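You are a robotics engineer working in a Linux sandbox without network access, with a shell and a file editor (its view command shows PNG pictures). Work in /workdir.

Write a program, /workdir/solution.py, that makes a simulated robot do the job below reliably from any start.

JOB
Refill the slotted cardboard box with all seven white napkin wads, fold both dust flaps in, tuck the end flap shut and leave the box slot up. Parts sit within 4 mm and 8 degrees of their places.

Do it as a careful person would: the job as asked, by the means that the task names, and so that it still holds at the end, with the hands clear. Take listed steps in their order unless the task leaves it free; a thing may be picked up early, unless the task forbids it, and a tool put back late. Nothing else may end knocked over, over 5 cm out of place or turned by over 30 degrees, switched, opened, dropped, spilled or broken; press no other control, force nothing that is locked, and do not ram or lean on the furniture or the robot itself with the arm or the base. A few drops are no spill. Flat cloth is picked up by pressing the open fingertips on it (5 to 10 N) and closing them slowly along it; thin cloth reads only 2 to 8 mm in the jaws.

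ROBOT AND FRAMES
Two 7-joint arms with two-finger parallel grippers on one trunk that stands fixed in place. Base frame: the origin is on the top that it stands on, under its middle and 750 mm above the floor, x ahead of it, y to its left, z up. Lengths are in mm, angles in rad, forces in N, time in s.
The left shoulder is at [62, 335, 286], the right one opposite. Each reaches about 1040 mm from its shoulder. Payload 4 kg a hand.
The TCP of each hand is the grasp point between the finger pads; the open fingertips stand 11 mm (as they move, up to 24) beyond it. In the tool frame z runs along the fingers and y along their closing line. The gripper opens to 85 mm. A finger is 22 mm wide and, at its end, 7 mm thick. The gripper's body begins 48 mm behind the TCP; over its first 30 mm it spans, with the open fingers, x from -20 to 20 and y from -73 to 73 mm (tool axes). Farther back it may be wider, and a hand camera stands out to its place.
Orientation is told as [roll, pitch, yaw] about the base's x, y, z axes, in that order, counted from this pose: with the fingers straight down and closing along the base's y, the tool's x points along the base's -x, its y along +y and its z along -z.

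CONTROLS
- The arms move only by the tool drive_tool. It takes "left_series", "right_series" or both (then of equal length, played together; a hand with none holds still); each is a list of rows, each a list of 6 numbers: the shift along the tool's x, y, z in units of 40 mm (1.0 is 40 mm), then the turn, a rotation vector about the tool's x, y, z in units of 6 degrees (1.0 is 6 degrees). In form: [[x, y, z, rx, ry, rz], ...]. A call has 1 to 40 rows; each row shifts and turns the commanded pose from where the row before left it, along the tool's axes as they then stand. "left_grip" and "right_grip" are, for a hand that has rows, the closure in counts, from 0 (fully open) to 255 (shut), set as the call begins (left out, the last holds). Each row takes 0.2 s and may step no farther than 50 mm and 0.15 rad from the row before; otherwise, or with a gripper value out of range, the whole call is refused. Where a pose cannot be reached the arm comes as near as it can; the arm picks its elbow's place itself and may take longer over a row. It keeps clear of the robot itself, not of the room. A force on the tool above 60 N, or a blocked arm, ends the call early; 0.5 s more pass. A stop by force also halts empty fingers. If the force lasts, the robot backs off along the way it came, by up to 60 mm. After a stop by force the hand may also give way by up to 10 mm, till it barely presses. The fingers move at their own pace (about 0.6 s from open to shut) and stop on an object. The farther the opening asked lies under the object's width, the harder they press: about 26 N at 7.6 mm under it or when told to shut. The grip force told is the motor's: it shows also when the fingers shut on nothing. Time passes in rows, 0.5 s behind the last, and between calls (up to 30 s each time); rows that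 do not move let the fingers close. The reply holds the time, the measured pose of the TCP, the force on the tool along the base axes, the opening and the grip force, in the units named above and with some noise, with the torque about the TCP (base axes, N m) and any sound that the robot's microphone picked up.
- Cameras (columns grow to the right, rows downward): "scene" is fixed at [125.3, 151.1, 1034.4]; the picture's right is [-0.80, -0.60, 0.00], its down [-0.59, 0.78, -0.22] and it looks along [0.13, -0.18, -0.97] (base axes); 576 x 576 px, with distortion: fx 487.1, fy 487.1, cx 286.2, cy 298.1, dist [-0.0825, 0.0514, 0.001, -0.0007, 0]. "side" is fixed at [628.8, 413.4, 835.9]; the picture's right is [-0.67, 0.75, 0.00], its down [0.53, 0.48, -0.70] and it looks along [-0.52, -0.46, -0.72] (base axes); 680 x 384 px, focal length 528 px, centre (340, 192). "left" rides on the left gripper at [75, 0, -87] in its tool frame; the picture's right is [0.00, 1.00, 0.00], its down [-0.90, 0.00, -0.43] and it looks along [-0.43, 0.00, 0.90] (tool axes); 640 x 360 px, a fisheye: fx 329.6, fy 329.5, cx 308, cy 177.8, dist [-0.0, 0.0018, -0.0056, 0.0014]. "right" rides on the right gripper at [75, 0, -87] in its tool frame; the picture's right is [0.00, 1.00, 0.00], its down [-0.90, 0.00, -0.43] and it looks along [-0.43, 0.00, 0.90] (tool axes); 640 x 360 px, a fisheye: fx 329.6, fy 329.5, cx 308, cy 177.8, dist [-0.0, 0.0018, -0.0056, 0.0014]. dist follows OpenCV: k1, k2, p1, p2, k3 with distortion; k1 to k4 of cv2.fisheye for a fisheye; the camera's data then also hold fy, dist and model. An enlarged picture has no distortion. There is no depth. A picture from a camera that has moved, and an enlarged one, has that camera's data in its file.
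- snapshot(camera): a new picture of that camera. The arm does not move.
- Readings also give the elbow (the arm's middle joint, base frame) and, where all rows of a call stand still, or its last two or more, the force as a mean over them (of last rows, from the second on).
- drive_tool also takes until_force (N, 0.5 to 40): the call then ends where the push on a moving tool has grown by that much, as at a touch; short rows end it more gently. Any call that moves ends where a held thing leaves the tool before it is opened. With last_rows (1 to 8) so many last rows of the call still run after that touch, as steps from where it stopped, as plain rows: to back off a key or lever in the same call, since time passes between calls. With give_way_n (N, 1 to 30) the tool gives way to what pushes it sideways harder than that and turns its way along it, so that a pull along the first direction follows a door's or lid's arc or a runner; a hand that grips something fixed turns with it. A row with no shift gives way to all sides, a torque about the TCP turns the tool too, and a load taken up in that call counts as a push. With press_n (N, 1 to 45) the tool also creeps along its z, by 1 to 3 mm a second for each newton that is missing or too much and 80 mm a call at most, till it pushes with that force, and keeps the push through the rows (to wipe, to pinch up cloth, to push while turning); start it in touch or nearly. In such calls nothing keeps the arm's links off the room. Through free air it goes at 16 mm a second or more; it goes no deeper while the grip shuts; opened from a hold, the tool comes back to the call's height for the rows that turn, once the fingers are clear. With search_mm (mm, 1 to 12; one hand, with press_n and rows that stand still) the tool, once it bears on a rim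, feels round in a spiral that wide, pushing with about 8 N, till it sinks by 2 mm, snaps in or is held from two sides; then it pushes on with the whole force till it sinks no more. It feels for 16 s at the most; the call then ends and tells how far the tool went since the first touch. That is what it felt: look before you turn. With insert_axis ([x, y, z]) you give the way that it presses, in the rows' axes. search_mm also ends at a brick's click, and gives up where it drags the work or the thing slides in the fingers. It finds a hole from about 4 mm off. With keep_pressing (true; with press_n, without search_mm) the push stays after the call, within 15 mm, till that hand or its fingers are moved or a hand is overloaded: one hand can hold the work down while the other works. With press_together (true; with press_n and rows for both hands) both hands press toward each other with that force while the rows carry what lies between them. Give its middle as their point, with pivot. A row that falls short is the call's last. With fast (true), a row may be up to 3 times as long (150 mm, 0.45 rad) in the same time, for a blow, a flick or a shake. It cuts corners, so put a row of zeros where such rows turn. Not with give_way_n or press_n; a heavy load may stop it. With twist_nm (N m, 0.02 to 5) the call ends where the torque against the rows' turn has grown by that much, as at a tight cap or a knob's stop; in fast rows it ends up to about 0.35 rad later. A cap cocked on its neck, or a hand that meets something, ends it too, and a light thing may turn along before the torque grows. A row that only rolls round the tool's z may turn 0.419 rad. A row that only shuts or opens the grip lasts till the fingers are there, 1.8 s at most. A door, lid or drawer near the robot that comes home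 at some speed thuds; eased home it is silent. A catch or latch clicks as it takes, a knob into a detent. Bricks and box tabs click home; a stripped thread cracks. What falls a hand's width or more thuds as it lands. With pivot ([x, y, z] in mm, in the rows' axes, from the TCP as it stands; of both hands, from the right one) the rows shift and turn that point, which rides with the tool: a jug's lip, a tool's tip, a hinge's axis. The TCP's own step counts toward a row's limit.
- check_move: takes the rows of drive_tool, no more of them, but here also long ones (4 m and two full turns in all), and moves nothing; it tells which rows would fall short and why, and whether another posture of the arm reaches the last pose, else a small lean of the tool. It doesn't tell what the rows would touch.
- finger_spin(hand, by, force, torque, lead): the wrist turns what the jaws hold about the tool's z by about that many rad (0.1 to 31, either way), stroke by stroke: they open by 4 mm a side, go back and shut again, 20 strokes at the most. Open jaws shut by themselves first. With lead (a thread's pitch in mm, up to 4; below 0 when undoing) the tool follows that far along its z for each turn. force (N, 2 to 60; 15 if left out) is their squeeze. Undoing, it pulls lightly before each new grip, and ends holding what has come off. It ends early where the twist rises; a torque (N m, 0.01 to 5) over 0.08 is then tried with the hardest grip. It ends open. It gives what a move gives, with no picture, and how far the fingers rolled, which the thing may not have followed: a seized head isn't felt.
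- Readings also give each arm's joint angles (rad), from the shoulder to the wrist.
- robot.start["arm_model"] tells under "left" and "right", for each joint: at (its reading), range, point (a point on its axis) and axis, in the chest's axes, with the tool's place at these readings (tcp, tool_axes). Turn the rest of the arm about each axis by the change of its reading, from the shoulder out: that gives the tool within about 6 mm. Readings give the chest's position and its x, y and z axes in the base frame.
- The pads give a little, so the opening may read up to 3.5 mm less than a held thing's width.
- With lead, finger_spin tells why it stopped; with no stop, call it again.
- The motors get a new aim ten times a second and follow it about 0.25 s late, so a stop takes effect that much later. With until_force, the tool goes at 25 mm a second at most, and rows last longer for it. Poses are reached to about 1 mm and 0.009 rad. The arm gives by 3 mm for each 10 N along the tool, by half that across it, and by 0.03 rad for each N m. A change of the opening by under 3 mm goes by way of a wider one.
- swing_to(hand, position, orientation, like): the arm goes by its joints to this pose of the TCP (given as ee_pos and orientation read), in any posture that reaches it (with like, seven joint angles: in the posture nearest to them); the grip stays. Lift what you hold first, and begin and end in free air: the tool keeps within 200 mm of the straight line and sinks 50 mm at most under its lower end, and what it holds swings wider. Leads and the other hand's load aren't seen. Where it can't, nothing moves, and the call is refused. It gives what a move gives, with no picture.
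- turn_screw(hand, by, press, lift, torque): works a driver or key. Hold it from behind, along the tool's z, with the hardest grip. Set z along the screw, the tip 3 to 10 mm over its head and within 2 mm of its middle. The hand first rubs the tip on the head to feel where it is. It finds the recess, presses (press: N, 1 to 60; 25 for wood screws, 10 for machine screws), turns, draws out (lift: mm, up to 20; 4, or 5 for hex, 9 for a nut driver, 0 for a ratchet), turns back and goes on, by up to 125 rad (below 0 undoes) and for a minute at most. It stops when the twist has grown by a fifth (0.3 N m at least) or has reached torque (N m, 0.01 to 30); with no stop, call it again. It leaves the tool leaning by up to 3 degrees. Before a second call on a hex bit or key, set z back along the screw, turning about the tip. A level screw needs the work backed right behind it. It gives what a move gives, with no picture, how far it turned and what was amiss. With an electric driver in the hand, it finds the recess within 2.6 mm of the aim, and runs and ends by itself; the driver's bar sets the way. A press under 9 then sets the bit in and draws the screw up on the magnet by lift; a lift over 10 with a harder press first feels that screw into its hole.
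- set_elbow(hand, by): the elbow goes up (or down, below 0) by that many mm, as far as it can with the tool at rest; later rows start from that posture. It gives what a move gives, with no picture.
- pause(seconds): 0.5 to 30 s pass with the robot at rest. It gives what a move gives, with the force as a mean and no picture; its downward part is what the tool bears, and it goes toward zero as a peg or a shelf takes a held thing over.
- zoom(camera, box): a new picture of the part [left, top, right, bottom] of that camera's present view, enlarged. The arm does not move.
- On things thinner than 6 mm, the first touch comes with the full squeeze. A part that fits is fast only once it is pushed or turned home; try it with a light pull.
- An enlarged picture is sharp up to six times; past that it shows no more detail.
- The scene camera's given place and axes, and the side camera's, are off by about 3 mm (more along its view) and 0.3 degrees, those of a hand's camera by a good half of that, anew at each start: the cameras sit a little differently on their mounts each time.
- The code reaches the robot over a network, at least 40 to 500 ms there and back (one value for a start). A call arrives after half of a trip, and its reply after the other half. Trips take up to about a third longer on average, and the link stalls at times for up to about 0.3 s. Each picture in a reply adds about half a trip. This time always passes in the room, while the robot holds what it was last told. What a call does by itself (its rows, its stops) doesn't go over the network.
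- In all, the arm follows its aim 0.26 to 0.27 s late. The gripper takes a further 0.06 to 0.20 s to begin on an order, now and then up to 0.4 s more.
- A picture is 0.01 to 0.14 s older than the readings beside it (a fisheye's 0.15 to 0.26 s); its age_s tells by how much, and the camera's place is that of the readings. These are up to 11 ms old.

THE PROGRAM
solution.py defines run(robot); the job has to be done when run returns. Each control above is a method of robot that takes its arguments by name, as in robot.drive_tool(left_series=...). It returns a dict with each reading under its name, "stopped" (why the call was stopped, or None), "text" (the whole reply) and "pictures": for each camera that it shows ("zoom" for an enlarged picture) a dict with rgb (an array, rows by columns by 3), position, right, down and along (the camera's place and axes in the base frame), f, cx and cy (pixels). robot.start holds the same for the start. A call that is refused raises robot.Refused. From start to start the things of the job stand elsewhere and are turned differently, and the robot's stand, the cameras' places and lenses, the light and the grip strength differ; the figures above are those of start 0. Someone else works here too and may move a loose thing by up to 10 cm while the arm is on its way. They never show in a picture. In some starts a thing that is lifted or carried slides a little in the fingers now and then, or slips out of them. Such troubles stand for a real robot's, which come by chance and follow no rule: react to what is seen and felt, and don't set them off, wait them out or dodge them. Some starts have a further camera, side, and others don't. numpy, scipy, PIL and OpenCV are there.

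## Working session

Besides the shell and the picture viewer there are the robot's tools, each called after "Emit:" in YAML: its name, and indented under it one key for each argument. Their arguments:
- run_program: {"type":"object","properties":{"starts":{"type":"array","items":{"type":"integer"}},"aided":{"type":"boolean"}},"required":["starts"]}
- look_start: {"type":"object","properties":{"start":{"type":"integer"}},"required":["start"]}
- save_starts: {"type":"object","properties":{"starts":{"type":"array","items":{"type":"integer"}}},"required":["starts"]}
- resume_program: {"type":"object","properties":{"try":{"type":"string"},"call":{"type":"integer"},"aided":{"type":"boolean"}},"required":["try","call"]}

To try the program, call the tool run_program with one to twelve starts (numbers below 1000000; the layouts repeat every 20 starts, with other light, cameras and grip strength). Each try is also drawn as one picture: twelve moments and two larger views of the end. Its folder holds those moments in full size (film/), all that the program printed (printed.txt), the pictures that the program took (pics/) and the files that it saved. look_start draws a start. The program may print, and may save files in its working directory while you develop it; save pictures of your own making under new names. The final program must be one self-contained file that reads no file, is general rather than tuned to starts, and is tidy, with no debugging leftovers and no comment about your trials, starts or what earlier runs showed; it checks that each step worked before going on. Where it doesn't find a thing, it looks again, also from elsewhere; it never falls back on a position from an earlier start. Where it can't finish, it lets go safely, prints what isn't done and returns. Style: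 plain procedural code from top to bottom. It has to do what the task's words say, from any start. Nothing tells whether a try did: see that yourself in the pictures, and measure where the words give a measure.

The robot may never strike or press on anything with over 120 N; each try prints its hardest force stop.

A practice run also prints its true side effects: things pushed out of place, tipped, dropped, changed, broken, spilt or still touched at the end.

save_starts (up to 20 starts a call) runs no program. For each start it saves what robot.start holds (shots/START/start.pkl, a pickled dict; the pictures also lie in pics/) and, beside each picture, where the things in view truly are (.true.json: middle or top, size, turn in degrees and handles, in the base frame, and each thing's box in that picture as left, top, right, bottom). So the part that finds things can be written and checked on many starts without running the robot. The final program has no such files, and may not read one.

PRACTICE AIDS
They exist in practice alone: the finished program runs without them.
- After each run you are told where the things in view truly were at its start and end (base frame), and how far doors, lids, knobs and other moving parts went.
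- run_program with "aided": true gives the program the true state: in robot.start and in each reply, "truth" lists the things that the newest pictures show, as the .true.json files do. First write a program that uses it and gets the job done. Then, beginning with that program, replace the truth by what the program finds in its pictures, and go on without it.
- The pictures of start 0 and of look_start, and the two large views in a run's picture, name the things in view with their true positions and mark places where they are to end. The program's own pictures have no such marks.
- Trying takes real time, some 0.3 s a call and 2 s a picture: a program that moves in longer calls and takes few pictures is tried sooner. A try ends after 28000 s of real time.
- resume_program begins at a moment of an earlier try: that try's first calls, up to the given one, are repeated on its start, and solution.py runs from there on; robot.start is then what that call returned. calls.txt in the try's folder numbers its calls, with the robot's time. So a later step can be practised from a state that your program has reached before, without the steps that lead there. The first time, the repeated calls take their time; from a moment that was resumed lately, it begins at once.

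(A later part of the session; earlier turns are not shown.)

View /workdir/v/a.png

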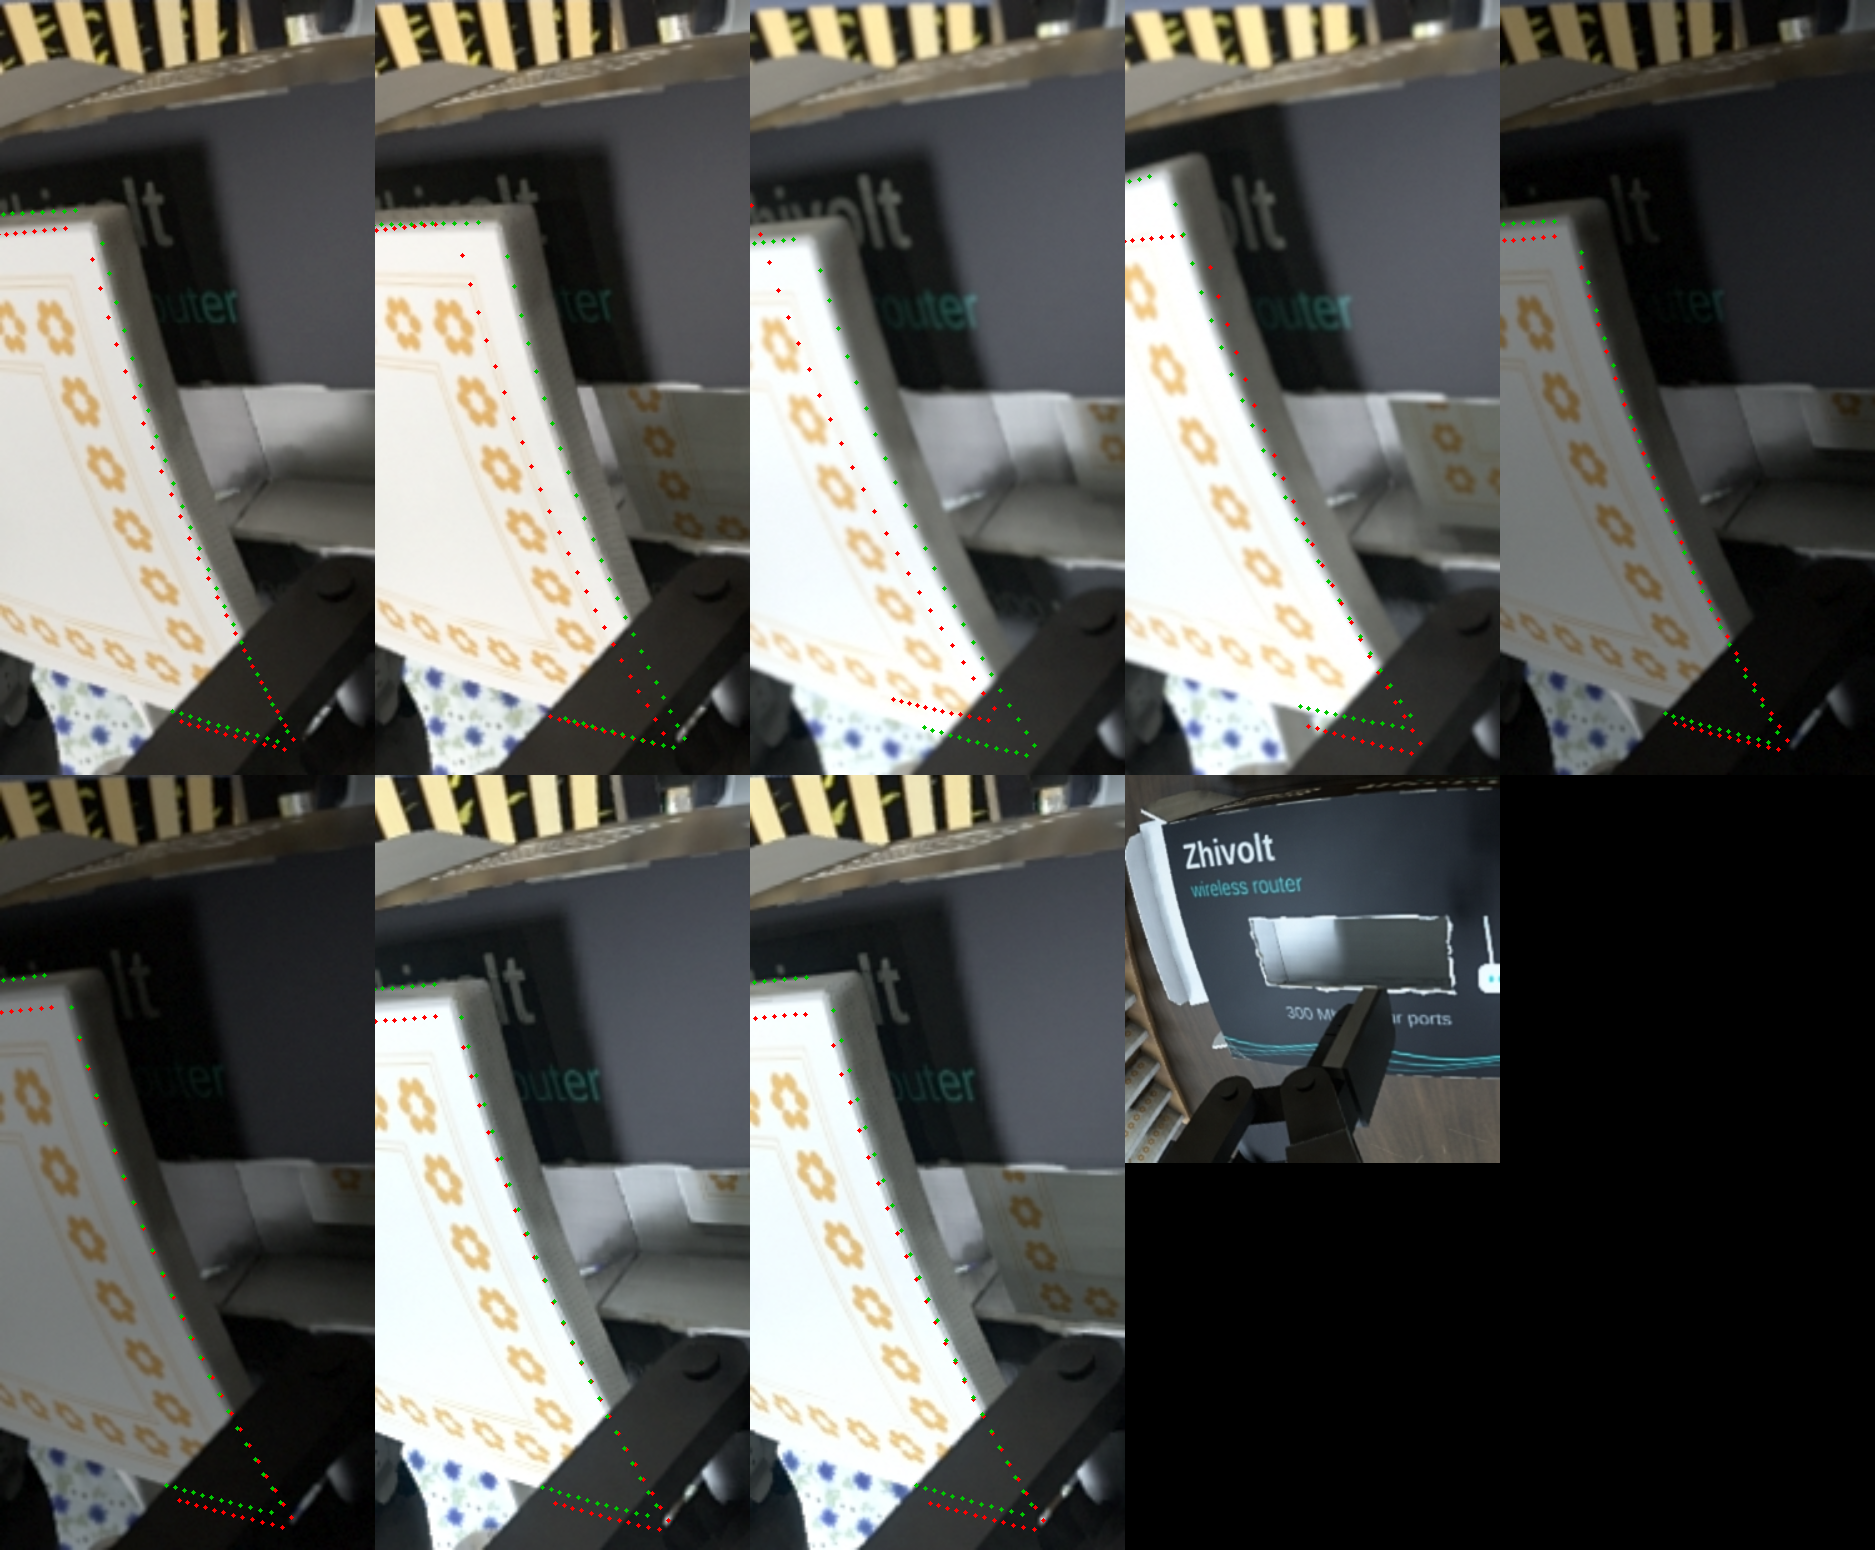

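```bash
cd /workdir && ls && wc main.py && cat main.py
```

```text
a0.py
a1.py
am.py
dat.py
e1.py
e2.py
e3.py
e4.py
e5.py
e6.py
e7.py
e8.py
e9.py
kin.py
last.sh
lib.py
main.py
mk.sh
mont.py
pics
runs
setup.py
shots
solution.py
spy.py
start0
summ.py
t1.py
t2.py
t3.py
t4.py
t5.py
t6.py
tools.py
v
vis.py
x1.py
  590  3531 26625 main.py
"""Refill the slotted box with seven napkin wads, fold the dust flaps in and tuck the end flap shut.

The left hand pinches the box between its slot and its closed end and holds it mouth up. The right
hand takes the wads from their rack and lets them slide in, then works the flaps. Last, the left
hand sets the box down where it stood.

Poses are 4 x 4 matrices in mm. The box's frame lies in the middle of the end flap's hinge side,
with x out of the mouth and z toward the slot. A wad's frame lies in its middle, with x along its
long side toward the hand, y along its short side toward the hand and z across its thickness.
"""
import cv2
import numpy as np
from scipy.optimize import least_squares
from scipy.spatial.transform import Rotation

X, Y, Z = np.eye(3)
NOW = {}    # the newest readings
BOX = {}    # what is known of the box: its home, its pose in the left hand, the marks on its top


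class Trouble(Exception):
    """A step that could not be done."""


# ---------------------------------------------------------------- geometry

def unit(vector):
    return np.array(vector, float) / np.linalg.norm(vector)


def span(low, high, step):
    return np.arange(low, high + step / 2, step)


def shift(x, y, z):
    pose = np.eye(4)
    pose[:3, 3] = x, y, z
    return pose


def turn(axis, degrees):
    pose = np.eye(4)
    pose[:3, :3] = Rotation.from_rotvec(np.multiply(axis, degrees), degrees=True).as_matrix()
    return pose


def frame(position, z, x):
    """The pose with this z axis and, as nearly as can be, this x axis."""
    z, y = unit(z), unit(np.cross(z, x))
    pose = shift(*position)
    pose[:3, :3] = np.column_stack([np.cross(y, z), y, z])
    return pose


def apply(pose, points):
    return np.asarray(points, float) @ pose[:3, :3].T + pose[:3, 3]


def inverse(pose):
    return np.linalg.inv(pose)


def near(one, other, mm, degrees):
    change = inverse(one) @ other
    angle = np.degrees(Rotation.from_matrix(change[:3, :3]).magnitude())
    return np.linalg.norm(change[:3, 3]) < mm and angle < degrees


def outline(*sides):
    """Points along each side (from, to, the way in which it gets brighter), with that way."""
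    steps = (np.arange(12)[:, None] + 0.5) / 12
    return np.array([np.hstack([np.add(start, steps * np.subtract(end, start)), np.tile(way, (12, 1))])
                     for start, end, way in sides])


# ---------------------------------------------------------------- the things and the hands

WAD_COUNT = 7
BOX_LENGTH, BOX_WIDTH, BOX_HEIGHT = 178, 128, 82
SLOT_START, SLOT_END, SLOT_HALF = -40.5, -129.5, 17.3
FLAP_LENGTH = 77.5
WAD_TOP = 114       # height of a wad's upper edge in the rack

BOX_OUTLINE = outline(((-45, -18.5, 82), (-125, -18.5, 82), Y), ((-45, 16, 82), (-125, 16, 82), -Y),
                      ((SLOT_END, -13, 82), (SLOT_END, 13, 82), X), ((SLOT_START, -13, 82), (SLOT_START, 13, 82), -X),
                      ((1, -50, 82), (1, 0, 82), X), ((1, 0, 82), (1, 50, 82), X))
WAD_EDGE = outline(((-70, 53, -4), (0, 53, -4), Z), ((0, 53, -4), (70, 53, -4), Z),
                   ((-70, 53, 4), (0, 53, 4), -Z), ((0, 53, 4), (70, 53, 4), -Z),
                   ((74, 53, -2), (74, 53, 2), -X), ((-74, 53, -2), (-74, 53, 2), X))
WAD_FACE = outline(((-73, -50, 4), (-73, 0, 4), X), ((-73, 0, 4), (-73, 50, 4), X),
                   ((-70, -52.5, 4), (-40, -52.5, 4), Y), ((-70, 52.5, 4), (-40, 52.5, 4), -Y))

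FINGERS_DOWN = frame((0, 0, 0), -Z, -X)
BOX_GRIP = frame((-154, 0, 90), -Z, -Y)                                 # the left hand in the box's frame
BOX_HELD = shift(330, 290, 85) @ turn(Z, -127) @ turn(Y, -50) @ shift(154, 0, -89)
WAD_GRIP = shift(58, 42, 0) @ turn(Z, -35) @ frame((0, 0, 0), -Y, -X)   # the right hand in a wad's frame
READY = shift(330, -220, 300) @ turn(X, -35) @ frame((0, 0, 0), -Z, -Y)
READY_JOINTS = np.array([0.27, 0.33, -0.72, 1.76, -2.62, -1.69, 0.46])


# ---------------------------------------------------------------- moving

def tool(hand):
    pose = shift(*NOW[hand + '_ee_pos']) @ FINGERS_DOWN
    pose[:3, :3] = Rotation.from_euler('xyz', NOW[hand + '_orientation']).as_matrix() @ pose[:3, :3]
    return pose


def opening(hand):
    return NOW[hand + '_finger_gap']


def move(robot, hand, poses, gap=None, step=40, swivel=0.13, rest=1, **options):
    """Go through the poses in straight lines; tell whether the hand got there unhindered."""
    rows, here = [], tool(hand)
    for pose in poses:
        change = inverse(here) @ pose
        spin = Rotation.from_matrix(change[:3, :3]).as_rotvec()
        count = int(max(np.linalg.norm(change[:3, 3]) / step, np.linalg.norm(spin) / swivel)) + 1
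        for k in range(count):
            way = Rotation.from_rotvec(-spin * k / count).apply(change[:3, 3])
            rows.append([*(way / count / 40).tolist(), *(np.degrees(spin) / count / 6).tolist()])
        here = pose
    rows += [[0.0] * 6] * rest
    if gap is not None:
        options[hand + '_grip'] = round(255 * (1 - gap / 85))
    for first in range(0, len(rows), 40):
        NOW.update(robot.drive_tool(**{hand + '_series': rows[first:first + 40]}, **options))
        if NOW['stopped']:
            return False
    return near(tool(hand), here, 12, 5)


def must_move(robot, hand, poses, **options):
    if not move(robot, hand, poses, **options):
        raise Trouble(f'the {hand} arm was held up')


def set_fingers(robot, hand, gap):
    move(robot, hand, [], gap=gap, rest=4)
    return opening(hand)


def pose_at(robot, joints):
    """Where the right tool is at these joint angles."""
    arm = robot.start['arm_model']['right']
    pose = shift(*robot.start['chest position'])
    for angle, at, point, axis in zip(joints, arm['at'], np.array(arm['point']), arm['axis']):
        pose = pose @ shift(*point) @ turn(unit(axis), np.degrees(angle - at)) @ shift(*-point)
    return pose @ frame(arm['tcp'], arm['tool_axes'][2], arm['tool_axes'][0])


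def swing(robot, joints, pose=None, splits=2):
    """Swing the right arm to a posture, in halves where the whole swing is refused."""
    pose = pose_at(robot, joints) if pose is None else pose
    angles = Rotation.from_matrix(pose[:3, :3] @ FINGERS_DOWN[:3, :3]).as_euler('xyz')
    try:
        NOW.update(robot.swing_to(hand='right', position=pose[:3, 3].tolist(), orientation=angles.tolist(),
                                  like=joints.tolist()))
    except robot.Refused:
        if splits == 0:
            raise Trouble('the right arm cannot take up its posture')
        swing(robot, (joints + NOW['right_joint angles']) / 2, None, splits - 1)
        swing(robot, joints, pose, splits - 1)


def get_ready(robot):
    """Bring the right arm above the rack, in the posture from which it also reaches the box's mouth."""
    joints = np.array(NOW['right_joint angles'])
    if joints[5] > 0:
        folded = (joints + READY_JOINTS) / 2
        folded[[1, 2, 3, 5]] = 0.1, folded[0], 2.15, -0.3
        swing(robot, folded)
    swing(robot, READY_JOINTS, READY)


# ---------------------------------------------------------------- seeing

def look(robot, camera):
    return robot.snapshot(camera=camera)['pictures'][camera]


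def look_around(robot, hand):
    return [look(robot, camera) for camera in ('scene', 'side', hand) if camera in robot.start['pictures']]


def pixels(picture, points):
    offset = np.asarray(points, float) - picture['position']
    x, y, z = offset @ picture['right'], offset @ picture['down'], offset @ picture['along']
    if picture.get('model') == 'fisheye':
        radius = np.hypot(x, y) + 1e-9
        angle = np.arctan2(radius, z)
        gain = angle * np.polyval([*picture['dist'][::-1], 1], angle ** 2) / radius
        u, v = x * gain, y * gain
    else:
        k1, k2, p1, p2, k3 = picture.get('dist', [0] * 5)
        x, y = x / np.maximum(z, 1), y / np.maximum(z, 1)
        square = x * x + y * y
        gain = np.polyval([k3, k2, k1, 1], square)
        u = x * gain + 2 * p1 * x * y + p2 * (square + 2 * x * x)
        v = y * gain + 2 * p2 * x * y + p1 * (square + 2 * y * y)
    return np.stack([picture['cx'] + picture['f'] * u, picture['cy'] + picture.get('fy', picture['f']) * v], -1)


def brightness(picture, channel, blur=0.6):
    return cv2.GaussianBlur(np.log(picture['rgb'][..., channel].astype('f4') + 25), (0, 0), blur)


def sample(picture, image, points):
    """The image's values at a grid of points in space; nan where they lie outside of it."""
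    places = np.clip(pixels(picture, points), -9, 9999).astype('f4')
    return cv2.remap(image, places[..., 0], places[..., 1], cv2.INTER_LINEAR, borderValue=(np.nan,) * 4)


def grid(xs, ys, z):
    return np.stack(np.meshgrid(xs, ys, [z], indexing='ij'), -1)[:, :, 0]


def fit_outline(picture, image, sides, pose, axis, reach, sweep):
    """Slide the pose across one of its axes, and turn it about that, till the sides lie on edges.

    Gives the pose found and the contrast along each side.
    """
    middle = sides[..., :3].mean((0, 1))
    across = np.delete(np.eye(3), axis.argmax(), 0)
    cube = np.stack(np.meshgrid(*[[-1, 0, 1]] * 3), -1).reshape(-1, 3)
    trials = np.stack(np.meshgrid(span(-reach, reach, 4), span(-reach, reach, 4), span(-sweep, sweep, 4)), -1).reshape(-1, 3)
    for spacing in (4, 2, 1, 0.5, 0.25):
        offsets = max(1.25 * spacing, 1.5) * np.array([[-1], [-0.4], [0.4], [1]])
        probes = (sides[..., None, :3] + offsets * sides[..., None, 3:] - middle).reshape(-1, 3)
        turns = Rotation.from_rotvec(trials[:, 2:] * axis, degrees=True).as_matrix()
        points = probes @ turns.transpose(0, 2, 1) + (middle + trials[:, :2] @ across)[:, None]
        seen = sample(picture, image, apply(pose, points)).reshape(len(trials), len(sides), -1, 4)
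        contrast = np.nan_to_num(seen[..., 2:].mean(-1) - seen[..., :2].mean(-1))
        ranking = np.argsort(-np.tanh(contrast).mean((1, 2)))
        best = trials[ranking[0]]
        trials = np.unique((trials[ranking[:25], None] + cube * spacing / 2).reshape(-1, 3), axis=0)
    found = pose @ shift(*middle + best[:2] @ across) @ turn(axis, best[2]) @ shift(*-middle)
    return found, np.median(contrast[ranking[0]], axis=1)


def spot_box(picture):
    """The best match (score, pose) for a dark top with a light slot and a white flap at one end."""
    x, y = np.moveaxis(grid(span(-189, 21, 3), span(-75, 75, 3), 0), -1, 0)[:2]
    model = np.full(x.shape, 0.3, 'f4')
    model[(x < 0) & (x > -BOX_LENGTH) & (abs(y) < BOX_WIDTH / 2)] = 0
    model[(x < SLOT_START) & (x > SLOT_END) & (abs(y) < SLOT_HALF)] = 0.7
    model[(x > 0) & (abs(y) < 55)] = 1
    image, points = brightness(picture, 0), grid(span(-330, 330, 3), span(-330, 330, 3), BOX_HEIGHT)
    best = (0, None)
    for heading in span(-150, -40, 5):
        area = shift(260, 60, 0) @ turn(Z, heading)
        view = sample(picture, image, apply(area, points))
        in_view = cv2.matchTemplate(np.isfinite(view).astype('f4'), np.ones_like(model), cv2.TM_CCORR) / model.size
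        score = cv2.matchTemplate(np.nan_to_num(view - image.mean()), model, cv2.TM_CCOEFF_NORMED) * (in_view > 0.85)
        i, j = np.unravel_index(score.argmax(), score.shape)
        if score[i, j] > best[0]:
            best = (score[i, j], area @ shift(points[i, j, 0] - x[0, 0], points[i, j, 1] - y[0, 0], 0))
    return best


def measure_box(picture, guess):
    """The pose of the box on the table, seen from close above; None if it is not near the guess."""
    box, contrast = fit_outline(picture, brightness(picture, 0), BOX_OUTLINE, guess, Z, 20, 8)
    return box if min(contrast[:4]) > 0.08 and contrast[:4].mean() > 0.22 else None


def top_view(picture, box):
    points = grid(span(-BOX_LENGTH - 20, 20, 0.5), span(-BOX_WIDTH / 2 - 20, BOX_WIDTH / 2 + 20, 0.5), BOX_HEIGHT)
    return points, sample(picture, brightness(picture, 1) - brightness(picture, 1, 5), apply(box, points))


def learn_marks(picture, box):
    """Patches of the print on the box's top that the left camera sees past the fingers."""
    points, view = top_view(picture, box)
    x, y = points[..., 0], points[..., 1]
    free = (x < -6) & (x > 6 - BOX_LENGTH) & (y > -BOX_WIDTH / 2 - 1)
    free &= (y < -SLOT_HALF - 5) | (x < SLOT_END - 8) & (y < BOX_WIDTH / 2 - 6)
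    free = free.astype('u1') & cv2.erode(np.isfinite(view).astype('u1'), np.ones((31, 31)))
    corners = cv2.goodFeaturesToTrack(np.nan_to_num(view), 60, 0.01, 10, mask=free, blockSize=11)
    return [(i, j, view[i - 12:i + 13, j - 12:j + 13]) for j, i in corners[:, 0].astype(int)]


def track_box(picture, box, marks):
    """The pose of the held box that brings its marks to where they are seen; None if they are not."""
    for reach in (26, 6):
        points, view = top_view(picture, box)
        view = np.nan_to_num(view)
        known, found = [], []
        for i, j, patch in marks:
            window = view[i - 12 - reach:i + 13 + reach, j - 12 - reach:j + 13 + reach]
            score = cv2.matchTemplate(window, patch, cv2.TM_CCOEFF_NORMED)
            score = cv2.resize(score, None, fx=5, fy=5, interpolation=cv2.INTER_LANCZOS4)
            if score.max() > 0.8:
                offset = (np.array(np.unravel_index(score.argmax(), score.shape)) - 2) / 5 - reach
                known.append(points[i, j])
                found.append(points[i, j] + np.append(offset / 2, 0))
        if len(known) < 8:
            return None
        seen = pixels(picture, apply(box, found))

        def slid(by):
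            return box @ BOX_GRIP @ shift(*by[:3]) @ turn(by[3:], 1) @ inverse(BOX_GRIP)

        def misfit(by):
            return np.append(pixels(picture, apply(slid(by), known)) - seen, 0.05 * by)

        box = slid(least_squares(misfit, np.zeros(6), loss='soft_l1', f_scale=0.5).x)
    return box


def spot_wads(picture):
    """White bars at the height of a standing wad's upper edge, as (score, pose), best first."""
    image, points = brightness(picture, 2), grid(span(-330, 330, 2), span(-330, 330, 2), WAD_TOP)
    white, bars = np.percentile(image, 97), []
    for heading in span(45, 135, 3):
        area = shift(300, -180, 0) @ turn(Z, heading)
        middle = cv2.blur(np.nan_to_num(sample(picture, image, apply(area, points))), (3, 1))
        darker, lighter = np.sort([np.roll(middle, 4, 1), np.roll(middle, -4, 1)], axis=0)
        ridge = 2 * np.clip(middle - lighter, -0.1, 0.15) + 0.5 * np.clip(middle - darker, 0, 0.6)
        score = cv2.blur(ridge * np.clip(1 + 1.5 * (middle - white), 0, 1) * (darker > 1), (1, 73))
        peaks = (score > 0.2) & (score == cv2.dilate(score, np.ones((41, 9))))
        bars += [(s, area @ shift(*p) @ turn(X, 90) @ shift(0, -53, 0)) for s, p in zip(score[peaks], points[peaks])]
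    wads = []
    for score, wad in sorted(bars, key=lambda bar: -bar[0]):
        x, y = wad[:2, 3]
        if 60 < x < 560 and -430 < y < 200 and not any(same_wad(wad, other) for _, other in wads):
            wads.append((score, wad))
    return wads


def same_wad(one, other):
    along, _, across = abs(apply(inverse(other), one[:3, 3]))
    return along < 140 and across < 25


def wad_row(bars):
    """Of the bars, those that stand in the strongest row of parallel ones, the farthest first."""
    rows = [[(score, wad) for score, wad in bars
             if wad[:3, 0] @ first[:3, 0] > 0.99 and abs(apply(inverse(first), wad[:3, 3])[0]) < 25
             and np.linalg.norm(wad[:3, 3] - first[:3, 3]) < 280 and score > 0.27]
            for _, first in bars]
    row = max(rows, key=lambda row: sum(score - 0.25 for score, _ in row), default=[])
    return sorted((wad for _, wad in row), key=lambda wad: -wad[0, 3])


def measure_wad(picture, guess):
    """The pose of a standing wad, seen from close above; None if there is none near the guess."""
    wad, contrast = fit_outline(picture, brightness(picture, 2), WAD_EDGE, guess, Y, 16, 8)
    return wad if min(contrast[:4]) > 0.05 and contrast[:4].mean() > 0.15 and contrast[4] > 0.05 else None


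def measure_held_wad(picture, guess):
    """The pose of the wad that is held over the box's top, from its leading edge and a side; None if unseen."""
    image = cv2.GaussianBlur(picture['rgb'][..., 0].astype('f4'), (0, 0), 0.6) / 120
    wad, contrast = fit_outline(picture, image, WAD_FACE, guess, Z, 44, 20)
    return wad if max(contrast[:2]) > 0.3 and max(contrast[2:]) > 0.3 else None


# ---------------------------------------------------------------- holding the box

def find_box(robot):
    """Leave the left hand just above its grip on the box and give the box's pose."""
    lookouts = [shift(400, 150, 300) @ turn(Y, 25), shift(400, 20, 300) @ turn(Y, 25), shift(450, 280, 300)]
    pictures = look_around(robot, 'left')
    for lookout in lookouts * 2:
        score, box = max((spot_box(picture) for picture in pictures), key=lambda found: found[0])
        above = False
        for _ in range(5 * (score > 0.5)):
            height = 45 if above else 115
            must_move(robot, 'left', [box @ shift(0, 0 if above else 20, height) @ BOX_GRIP], gap=70, rest=2)
            guess, box = box, measure_box(look(robot, 'left'), box)
            if box is None:
                break
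            if above and near(box, guess, 3, 1.5):
                return box
            above = True
        must_move(robot, 'left', [shift(0, 0, max(0, 200 - tool('left')[2, 3])) @ tool('left'), lookout @ FINGERS_DOWN])
        pictures = look_around(robot, 'left')
    raise Trouble('the box was not found')


def grip_box(robot):
    """Pinch the box between its slot and its closed end."""
    for _ in range(4):
        box = find_box(robot)
        grip = box @ BOX_GRIP
        if move(robot, 'left', [shift(0, 0, 30) @ grip, grip], step=5, until_force=6):
            if 42 < set_fingers(robot, 'left', 0) < 53:
                hand = tool('left')
                box = frame(hand[:3, 3] * [1, 1, 0], Z, -hand[:3, 1]) @ shift(BOX_LENGTH - opening('left') / 2, 0, 0)
                BOX.setdefault('home', box)
                BOX['marks'] = learn_marks(look(robot, 'left'), box)
                BOX['in hand'] = inverse(hand) @ box
                return
        set_fingers(robot, 'left', 70)
        must_move(robot, 'left', [shift(0, 0, 110) @ grip], step=20)
    raise Trouble('the box could not be gripped')


def held_box(robot):
    """Look how the box sits in the left hand and give its pose; None if it is not held."""
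    if 'in hand' in BOX and opening('left') > 38:
        box = track_box(look(robot, 'left'), tool('left') @ BOX['in hand'], BOX['marks'])
        if box is not None:
            BOX['in hand'] = inverse(tool('left')) @ box
        return tool('left') @ BOX['in hand']
    return None


def carry_box(robot, boxes, **options):
    return move(robot, 'left', [box @ inverse(BOX['in hand']) for box in boxes], **options)


BOX_ON_THE_WAY = shift(330, 280, 30) @ turn(Z, -127) @ shift(154, 0, 0)


def raise_box(robot):
    """Grip the box and hold it mouth up."""
    grip_box(robot)
    box = tool('left') @ BOX['in hand']
    carry_box(robot, [box @ shift(-20, 0, 8), box @ shift(-45, 0, 30), BOX_ON_THE_WAY, BOX_HELD],
              step=20, swivel=0.08, rest=2)


def set_box_down(robot):
    home = BOX['home']
    carry_box(robot, [BOX_ON_THE_WAY, home @ shift(0, 0, 30), home @ shift(0, 0, 10)], step=20, swivel=0.08, rest=2)
    held_box(robot)
    carry_box(robot, [home @ shift(0, 0, 8), home @ shift(0, 0, -1)], step=2, until_force=8)
    set_fingers(robot, 'left', 66)
    del BOX['in hand']
    must_move(robot, 'left', [shift(0, 0, 50) @ tool('left'), home @ shift(0, 20, 115) @ BOX_GRIP], step=20, rest=2)


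# ---------------------------------------------------------------- filling

def find_wad(robot, wads):
    """Leave the right hand above the next standing wad and give its pose. Keeps the list of wads up to date."""
    lookouts = [shift(0, 90, 30), shift(-110, 0, 30), shift(110, 0, 30), shift(0, -80, 30)]
    misses = []
    for _ in range(14):
        if not wads:
            if not lookouts:
                break
            must_move(robot, 'right', [lookouts.pop(0) @ READY], gap=0, rest=2)
            rows = [wad_row([bar for bar in spot_wads(picture) if not any(same_wad(bar[1], miss) for miss in misses)])
                    for picture in look_around(robot, 'right')]
            wads[:] = max(rows, key=len)
            continue
        guess = wads[0]
        hover = guess @ shift(10, 75, 0) @ WAD_GRIP
        must_move(robot, 'right', [shift(0, 0, 40) @ hover] * (not near(hover, tool('right'), 100, 30)) + [hover], gap=24, rest=2)
        picture = look(robot, 'right')
        wad = measure_wad(picture, guess)
        if wad is None:
            misses.append(guess)
            wads[:] = wad_row([bar for bar in spot_wads(picture) if not any(same_wad(bar[1], miss) for miss in misses)])
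        elif abs(apply(inverse(guess), wad[:3, 3])[2]) < 5 and near(wad, guess, 12, 3):
            del wads[0]
            wads[:] = [wad @ inverse(guess) @ other for other in wads]
            return wad
        else:
            wads[:] = [wad @ inverse(guess) @ other for other in wads]
    raise Trouble('no further wad was found standing in the rack')


def take_wad(robot, wads):
    """Pinch the next wad by its upper corner and lift it out of the rack."""
    for _ in range(4):
        get_ready(robot)
        grip = find_wad(robot, wads) @ WAD_GRIP
        must_move(robot, 'right', [grip @ shift(0, 0, -52)], step=20, rest=0)
        if move(robot, 'right', [grip], step=5, until_force=5) and 4 < set_fingers(robot, 'right', 0) < 12:
            if move(robot, 'right', [shift(0, 0, 130) @ grip], step=15) and opening('right') > 4:
                return
        set_fingers(robot, 'right', 24)
        must_move(robot, 'right', [shift(0, 0, 70) @ tool('right'), READY], step=20)
        wads.clear()
    raise Trouble('a wad could not be taken')


def entering(distance):
    """A wad's pose in the box's frame with its leading edge this far before the mouth."""
    return shift(0, 0, 70) @ turn(Y, -10) @ shift(74 + distance, 0, 0)


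SHOWN = shift(9, 0, 96)


def check_grip(robot, box, grip):
    """Hold the wad over the box's top, where the left camera sees it; give the hand's pose on the wad."""
    must_move(robot, 'right', [box @ shift(70, 0, 5) @ SHOWN @ grip], rest=0)
    for _ in range(4):
        must_move(robot, 'right', [box @ SHOWN @ grip], rest=2)
        guess = tool('right') @ inverse(grip)
        wad = measure_held_wad(look(robot, 'left'), guess)
        if wad is not None:
            grip = inverse(wad) @ tool('right')
            if near(wad, guess, 8, 3):
                return grip
    raise Trouble('the wad in the hand was not seen')


def put_wad_in(robot):
    box = held_box(robot)
    grip = WAD_GRIP
    between = box @ entering(120) @ grip
    between[:3, 3] = 290, -120, 380
    must_move(robot, 'right', [between, box @ shift(150, 0, 15) @ SHOWN @ grip], rest=0)
    for _ in range(3):
        grip = check_grip(robot, box, grip)
        must_move(robot, 'right', [box @ shift(100, 0, 0) @ SHOWN @ grip, box @ entering(20) @ grip], step=30)
        if move(robot, 'right', [box @ entering(-62) @ grip], step=5, until_force=4):
            break
        must_move(robot, 'right', [box @ entering(45) @ grip], step=10)
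        box = held_box(robot)
    else:
        raise Trouble('a wad caught on the mouth')
    set_fingers(robot, 'right', 20)
    look(robot, 'right')
    must_move(robot, 'right', [box @ entering(18) @ grip, box @ entering(98) @ grip, shift(0, 60, 0) @ between, READY])


# ---------------------------------------------------------------- shutting

def fingertips(gap):
    """How far the fingertips stand beyond the tool's centre point at this opening."""
    return np.sqrt(57.5 ** 2 - (gap / 2 - 6) ** 2) - 33.4


def fold_dust_flaps(robot):
    """Sweep each dust flap in with the shut fingers, then press both flat with the open ones."""
    box = held_box(robot)

    def tips(x, y, z, gap=0):
        return box @ shift(x, y, z) @ turn(Y, -40) @ frame((fingertips(gap), 0, 0), -X, Z)

    must_move(robot, 'right', [tips(120, 60, 150)], gap=0)
    look(robot, 'right')
    for side in (1, -1):
        must_move(robot, 'right', [tips(60, 95 * side, 110), tips(22, 95 * side, 55)], step=15)
        must_move(robot, 'right', [tips(22, 62 * side, 55), tips(16, 45 * side, 55), tips(7, 38 * side, 55)], step=4)
        must_move(robot, 'right', [tips(25, 30 * side, 70), tips(60, 0, 110)], step=10)
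    look(robot, 'right')
    must_move(robot, 'right', [tips(45, 0, 95, 80)], gap=80, rest=3)
    must_move(robot, 'right', [tips(15, 0, 58, 80)], step=6, rest=0)
    must_move(robot, 'right', [tips(8, 0, 58, 80)], step=2, rest=4)
    must_move(robot, 'right', [tips(15, 0, 66, 80)], step=2, rest=0)
    must_move(robot, 'right', [tips(45, 0, 120, 80), tips(110, 0, 130, 80)], step=10)
    look(robot, 'right')


def tuck_end_flap(robot):
    """Swing the end flap up with one fingertip on its tab, which bends the tab in under the top; push it home."""
    box = held_box(robot)

    def finger(point, back=0):
        return box @ shift(*point) @ turn(Y, -22) @ frame((fingertips(20) + back, 0, -10), -X, Y)

    def on_tab(flap, tab, out, deep):
        return apply(shift(0, 0, 2) @ turn(Y, flap) @ shift(0, 0, FLAP_LENGTH - deep) @ turn(Y, tab), (-out, 0, 0))

    way = [on_tab(*step) for step in [(44, 45, 10, 0), (43, 20, 10, 0), (41, 0, 10, 0), (34, -10, 10, 2), (26, -20, 10, 4.5),
                                      (18, -20, 10, 6.5), (11, -20, 9.5, 6.5), (7.5, -20, 8.5, 6.5)]]
    must_move(robot, 'right', [finger(way[0], 40)], gap=20, rest=2)
    must_move(robot, 'right', [finger(way[0], 6)], step=6, rest=2)
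    move(robot, 'right', [finger(point) for point in way], step=2, rest=2)
    raised = way[-1] + 9 * Z
    move(robot, 'right', [finger(raised)], step=2)
    move(robot, 'right', [finger(raised - 9 * X)], step=2, rest=3)
    must_move(robot, 'right', [finger(raised, 40)], step=8, rest=2)
    look(robot, 'right')
    away = finger(raised, 100)
    must_move(robot, 'right', [away, frame((300, -150, 380), away[:3, 2], away[:3, 0])])


# ---------------------------------------------------------------- the job

def run(robot):
    NOW.update(robot.start)
    wads = max((wad_row(spot_wads(picture)) for picture in robot.start['pictures'].values()), key=len)
    raise_box(robot)
    for _ in range(WAD_COUNT):
        take_wad(robot, wads)
        put_wad_in(robot)
    fold_dust_flaps(robot)
    tuck_end_flap(robot)
    set_box_down(robot)
    look(robot, 'left')
```

```bash
cd /workdir && cat spy.py mk.sh t6.py dat.py x1.py; ls runs | tail -30
```

```text
# ======================= development harness =======================
import pickle, sys, builtins, traceback
np.set_printoptions(precision=1, suppress=True, linewidth=250)
def log(*a):
    with open('log.txt', 'a') as f: builtins.print('%3.0f' % NOW.get('time_s', 0), *a, file=f)
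def print(*a): builtins.print(*a); log('PRINT', *a)
TR = {}; CNT = [0]
def _who():
    names = [f.name for f in traceback.extract_stack() if f.name in globals() and not f.name.startswith('_') and f.name not in ('move', 'must_move', 'look', 'run', 'look_around', 'swing', 'carry_box')]
    return names[-1] if names else 'run'
class _Spy:
    def __init__(s, r): s.r = r; s.start = r.start; s.Refused = r.Refused; TR['T'] = r.start.get('truth')
    def __getattr__(s, name):
        def call(**kw):
            CNT[0] += 1
            try: r = getattr(s.r, name)(**kw)
            except s.r.Refused as e:
                CNT[0] -= 1; log('REFUSED', name, str(e)[:150]); raise
            if r.get('truth'): TR['T'] = r['truth']
            if name in ('snapshot', 'zoom'):
                d = {k: v for k, v in r.items() if k != 'text'}; d['S'] = {k: v for k, v in NOW.items() if k.startswith(('left_', 'right_', 'time'))}
                d['BOX'] = {k: v for k, v in BOX.items() if k != 'marks'}
                pickle.dump(d, open('d%03d_%s_%s.pkl' % (CNT[0], _who(), kw['camera']), 'wb'))
            else:
                h = kw.get('hand') or ('left' if 'left_series' in kw else 'right')
                x = ' | '.join(l[:110] for l in r['text'].split('\n') if not l.startswith(('left_', 'right_', 'chest', 'time_s', 'truth', 'stopped')) and 'joints allow' not in l)
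                F = np.array(r[h + '_ft_force'])
                if x or r['stopped'] or np.linalg.norm(F) > 3.5 or TR.get('all'):
                    log('#%d' % CNT[0], _who(), h[0], np.array(r[h + '_ee_pos']).round(), 'F', F, 'gap', r[h + '_finger_gap'], np.array(r[h + '_joint angles']) if TR.get('all') or x and 'heard' not in x else '', (r['stopped'] or '')[:110], x)
            return r
        return call
def _things(word): return [t for t in TR.get('T') or [] if word in t['name']]
def _flaps(): return ' '.join('%s %.0f' % (t['name'][:2], t['now']) for t in sorted(TR.get('T') or [], key=lambda t: t['name']) if 'now' in t)
def _boxerr(b):
    t, h = _things('slotted'), _things('end flap')
    return '' if not t else 'c %s hinge %s' % (apply(inverse(b), t[0]['centre']) - [-89, 0, 41], apply(inverse(b), h[0]['pivot']) - [0, 0, 2] if h else '')
def _waderr(w):
    ts = _things('wad')
    if not ts: return ''
    t = min(ts, key=lambda t: np.linalg.norm(t['centre'] - w[:3, 3]))
    return 'err %s yaw %.1f' % (apply(inverse(w), t['centre']), (t['yaw'] - np.degrees(np.arctan2(w[1, 0], w[0, 0])) + 90) % 180 - 90)
def _wv(w):
    ts = _things('wad')
    return apply(inverse(w), min(ts, key=lambda t: np.linalg.norm(t['centre'] - w[:3, 3]))['centre']) if ts else np.zeros(3)
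def _wrap(name, tell):
    if name not in globals(): return
    f = globals()[name]
    def g(*a, **k):
        r = f(*a, **k); s = tell(r, *a)
        if s is not None: log('#%d' % CNT[0], name, s)
        return r
    globals()[name] = g
def _fo(r, *a): TR['c'] = r[1] * 10
_wrap('fit_outline', _fo)
_wrap('measure_box', lambda r, *a: '%s %s' % ('None' if r is None else _boxerr(r), TR['c']))
_wrap('measure_wad', lambda r, *a: None if r is not None and near(r, a[1], 12, 3) and min(TR['c'][:5]) > 1.5 and np.abs(_wv(r)).max() < 2.5 else '%s %s' % ('None' if r is None else '%s %s' % (r[:2, 3].round(), _waderr(r)), TR['c']))
def _tb(r, pic, box, marks):
    if r is None: return 'None'
    D = inverse(box) @ r; rot = Rotation.from_matrix(D[:3, :3]).as_rotvec(degrees=True)
    if np.linalg.norm(D[:3, 3]) > 1.5 or _who() != 'xx' and any(f.name in ('tuck_end_flap', 'fold_dust_flaps', 'set_box_down') for f in traceback.extract_stack()) or 'first' not in TR:
        TR['first'] = 1
        return 'moved %s %s %s gap %s %s %s' % (D[:3, 3], rot, _boxerr(r), opening('left'), NOW['left_grasp_force'], _flaps())
_wrap('track_box', _tb)
_wrap('measure_held_wad', lambda r, *a: None if r is not None and near(r, a[1], 4, 1.6) and abs(_wv(r)[1]) < 2.5 else '%s %s' % ('None' if r is None else 'off %s %.1f %s' % ((inverse(a[1]) @ r)[:2, 3], np.degrees((inverse(a[1]) @ r)[1, 0]), _waderr(r)), TR['c']))
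_wrap('tuck_end_flap', lambda r, *a: '%s %s' % (r, _flaps()))
_wrap('fold_dust_flaps', lambda r, *a: '%s %s' % (r, _flaps()))
_run = run
def run(robot):
    try: (globals().get('experiment') or _run)(_Spy(robot))
    except Exception:
        log(traceback.format_exc()[-500:]); r = _Spy(robot); r.pause(seconds=2)
        for c in ('left', 'right', 'scene'): r.snapshot(camera=c)
        log([(t['centre'], t['yaw'], t['tilt']) for t in _things('wad') + _things('slotted')])
    log('END', _flaps())
#!/bin/bash
cat main.py spy.py "$@" > solution.py
from dat import load,files,save,tile,glob,np
import main,time
from main import *
def prep(f):
    pic,P,T,d=load(f); NOW.update(d['S']); BOX.update(d.get('BOX',{})); return pic,T
def waderr(w,T):
    t=min([t for t in T if 'wad' in t['name']],key=lambda t:np.linalg.norm(t['centre']-w[:3,3])); return apply(inverse(w),t['centre'])
if __name__=='__main__':
  for s in (0,3):
    for f in sorted(glob.glob('runs/016_start%d/d*_experiment_left.pkl'%s))[:6]:
        pic,T=prep(f); box=tool('left')@BOX['in hand']; t=time.time()
        kin=tool('right')@inverse(WAD_GRIP)
        image = cv2.GaussianBlur(pic['rgb'][..., 0].astype('f4'), (0, 0), 0.6) / 120
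        for g in (box@SHOWN,):
            w,c=fit_outline(pic,image,WAD_FACE,g,Z,44,20); D=inverse(kin)@w
            print(f[-28:-20],'shown',(inverse(box@SHOWN)@kin)[:2,3],'vs kin',D[:3,3],'%.1f'%np.degrees(D[1,0]),'truth',waderr(w,T),c*10,'%.2f'%(time.time()-t))
import pickle,glob,numpy as np,cv2
from scipy.spatial.transform import Rotation as Rot
from PIL import Image
np.set_printoptions(precision=1,suppress=True,linewidth=220)
R0=np.diag([-1.,1,-1])
def load(f):
    d=pickle.load(open(f,'rb')); pic=list(d['pictures'].values())[0]
    for k in ('position','right','down','along'): pic[k]=np.array(pic[k],float)
    P={h:(np.array(d['S'][h+'_ee_pos']),Rot.from_euler('xyz',d['S'][h+'_orientation']).as_matrix()@R0) for h in('left','right')}
    return pic,P,d.get('truth'),d
def files(tag,runs='*'): return sorted(glob.glob(f'runs/{runs}/d*_{tag}.pkl'))
def save(im,name='v/a.png',s=1):
    im=np.ascontiguousarray(im)
    if im.dtype!=np.uint8: im=np.clip(im,0,255).astype(np.uint8)
    if s!=1: im=cv2.resize(im,None,fx=s,fy=s,interpolation=cv2.INTER_CUBIC)
    Image.fromarray(im).save(name)
def tile(ims,cols):
    h=max(i.shape[0] for i in ims); w=max(i.shape[1] for i in ims); M=np.zeros((h*((len(ims)+cols-1)//cols),w*cols,3),np.uint8)
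    for k,i in enumerate(ims):
        i=np.clip(i,0,255).astype(np.uint8)
        if i.ndim==2: i=np.dstack([i]*3)
        M[k//cols*h:k//cols*h+i.shape[0],k%cols*w:k%cols*w+i.shape[1]]=i
    return M
def experiment(robot):
    global WAD_GRIP
    NOW.update(robot.start); TR['all']=1
    wads = max((wad_row(spot_wads(picture)) for picture in robot.start['pictures'].values()), key=len)
    log(len(wads))
    raise_box(robot)
    take_wad(robot, wads)
    box = held_box(robot); grip=WAD_GRIP
    between = box @ entering(120) @ grip
    between[:3, 3] = 290, -120, 380
    must_move(robot, 'right', [between, box @ shift(150, 0, 15) @ SHOWN @ grip, box @ shift(70, 0, 5) @ SHOWN @ grip], rest=2)
    for s in [shift(0,0,0),shift(0,-36,0)@turn(Z,9),shift(0,-70,0),shift(0,-80,0)@turn(Z,9),shift(-15,20,0),shift(-15,45,0)]:
        must_move(robot,'right',[box@SHOWN@s@grip],rest=2); look(robot,'left')
    must_move(robot, 'right', [box @ shift(100, 0, 0) @ SHOWN @ grip, box @ entering(20) @ grip], step=30)
    move(robot, 'right', [box @ entering(-62) @ grip], step=5, until_force=4)
    look(robot,'right'); look(robot,'left')
    set_fingers(robot, 'right', 20)
    look(robot, 'right'); look(robot,'left')
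002_start1
003_start1
004_start1
005_start1
006_start1
007_start1
008_start1
009_start1
010_start1
011_start1
012_start0
012_start3
012_start9
013_start0
013_start3
013_start9
014_start0
015_start0
016_start0
016_start3
017_start1
017_start2
017_start3
017_start4
017_start5
017_start6
```

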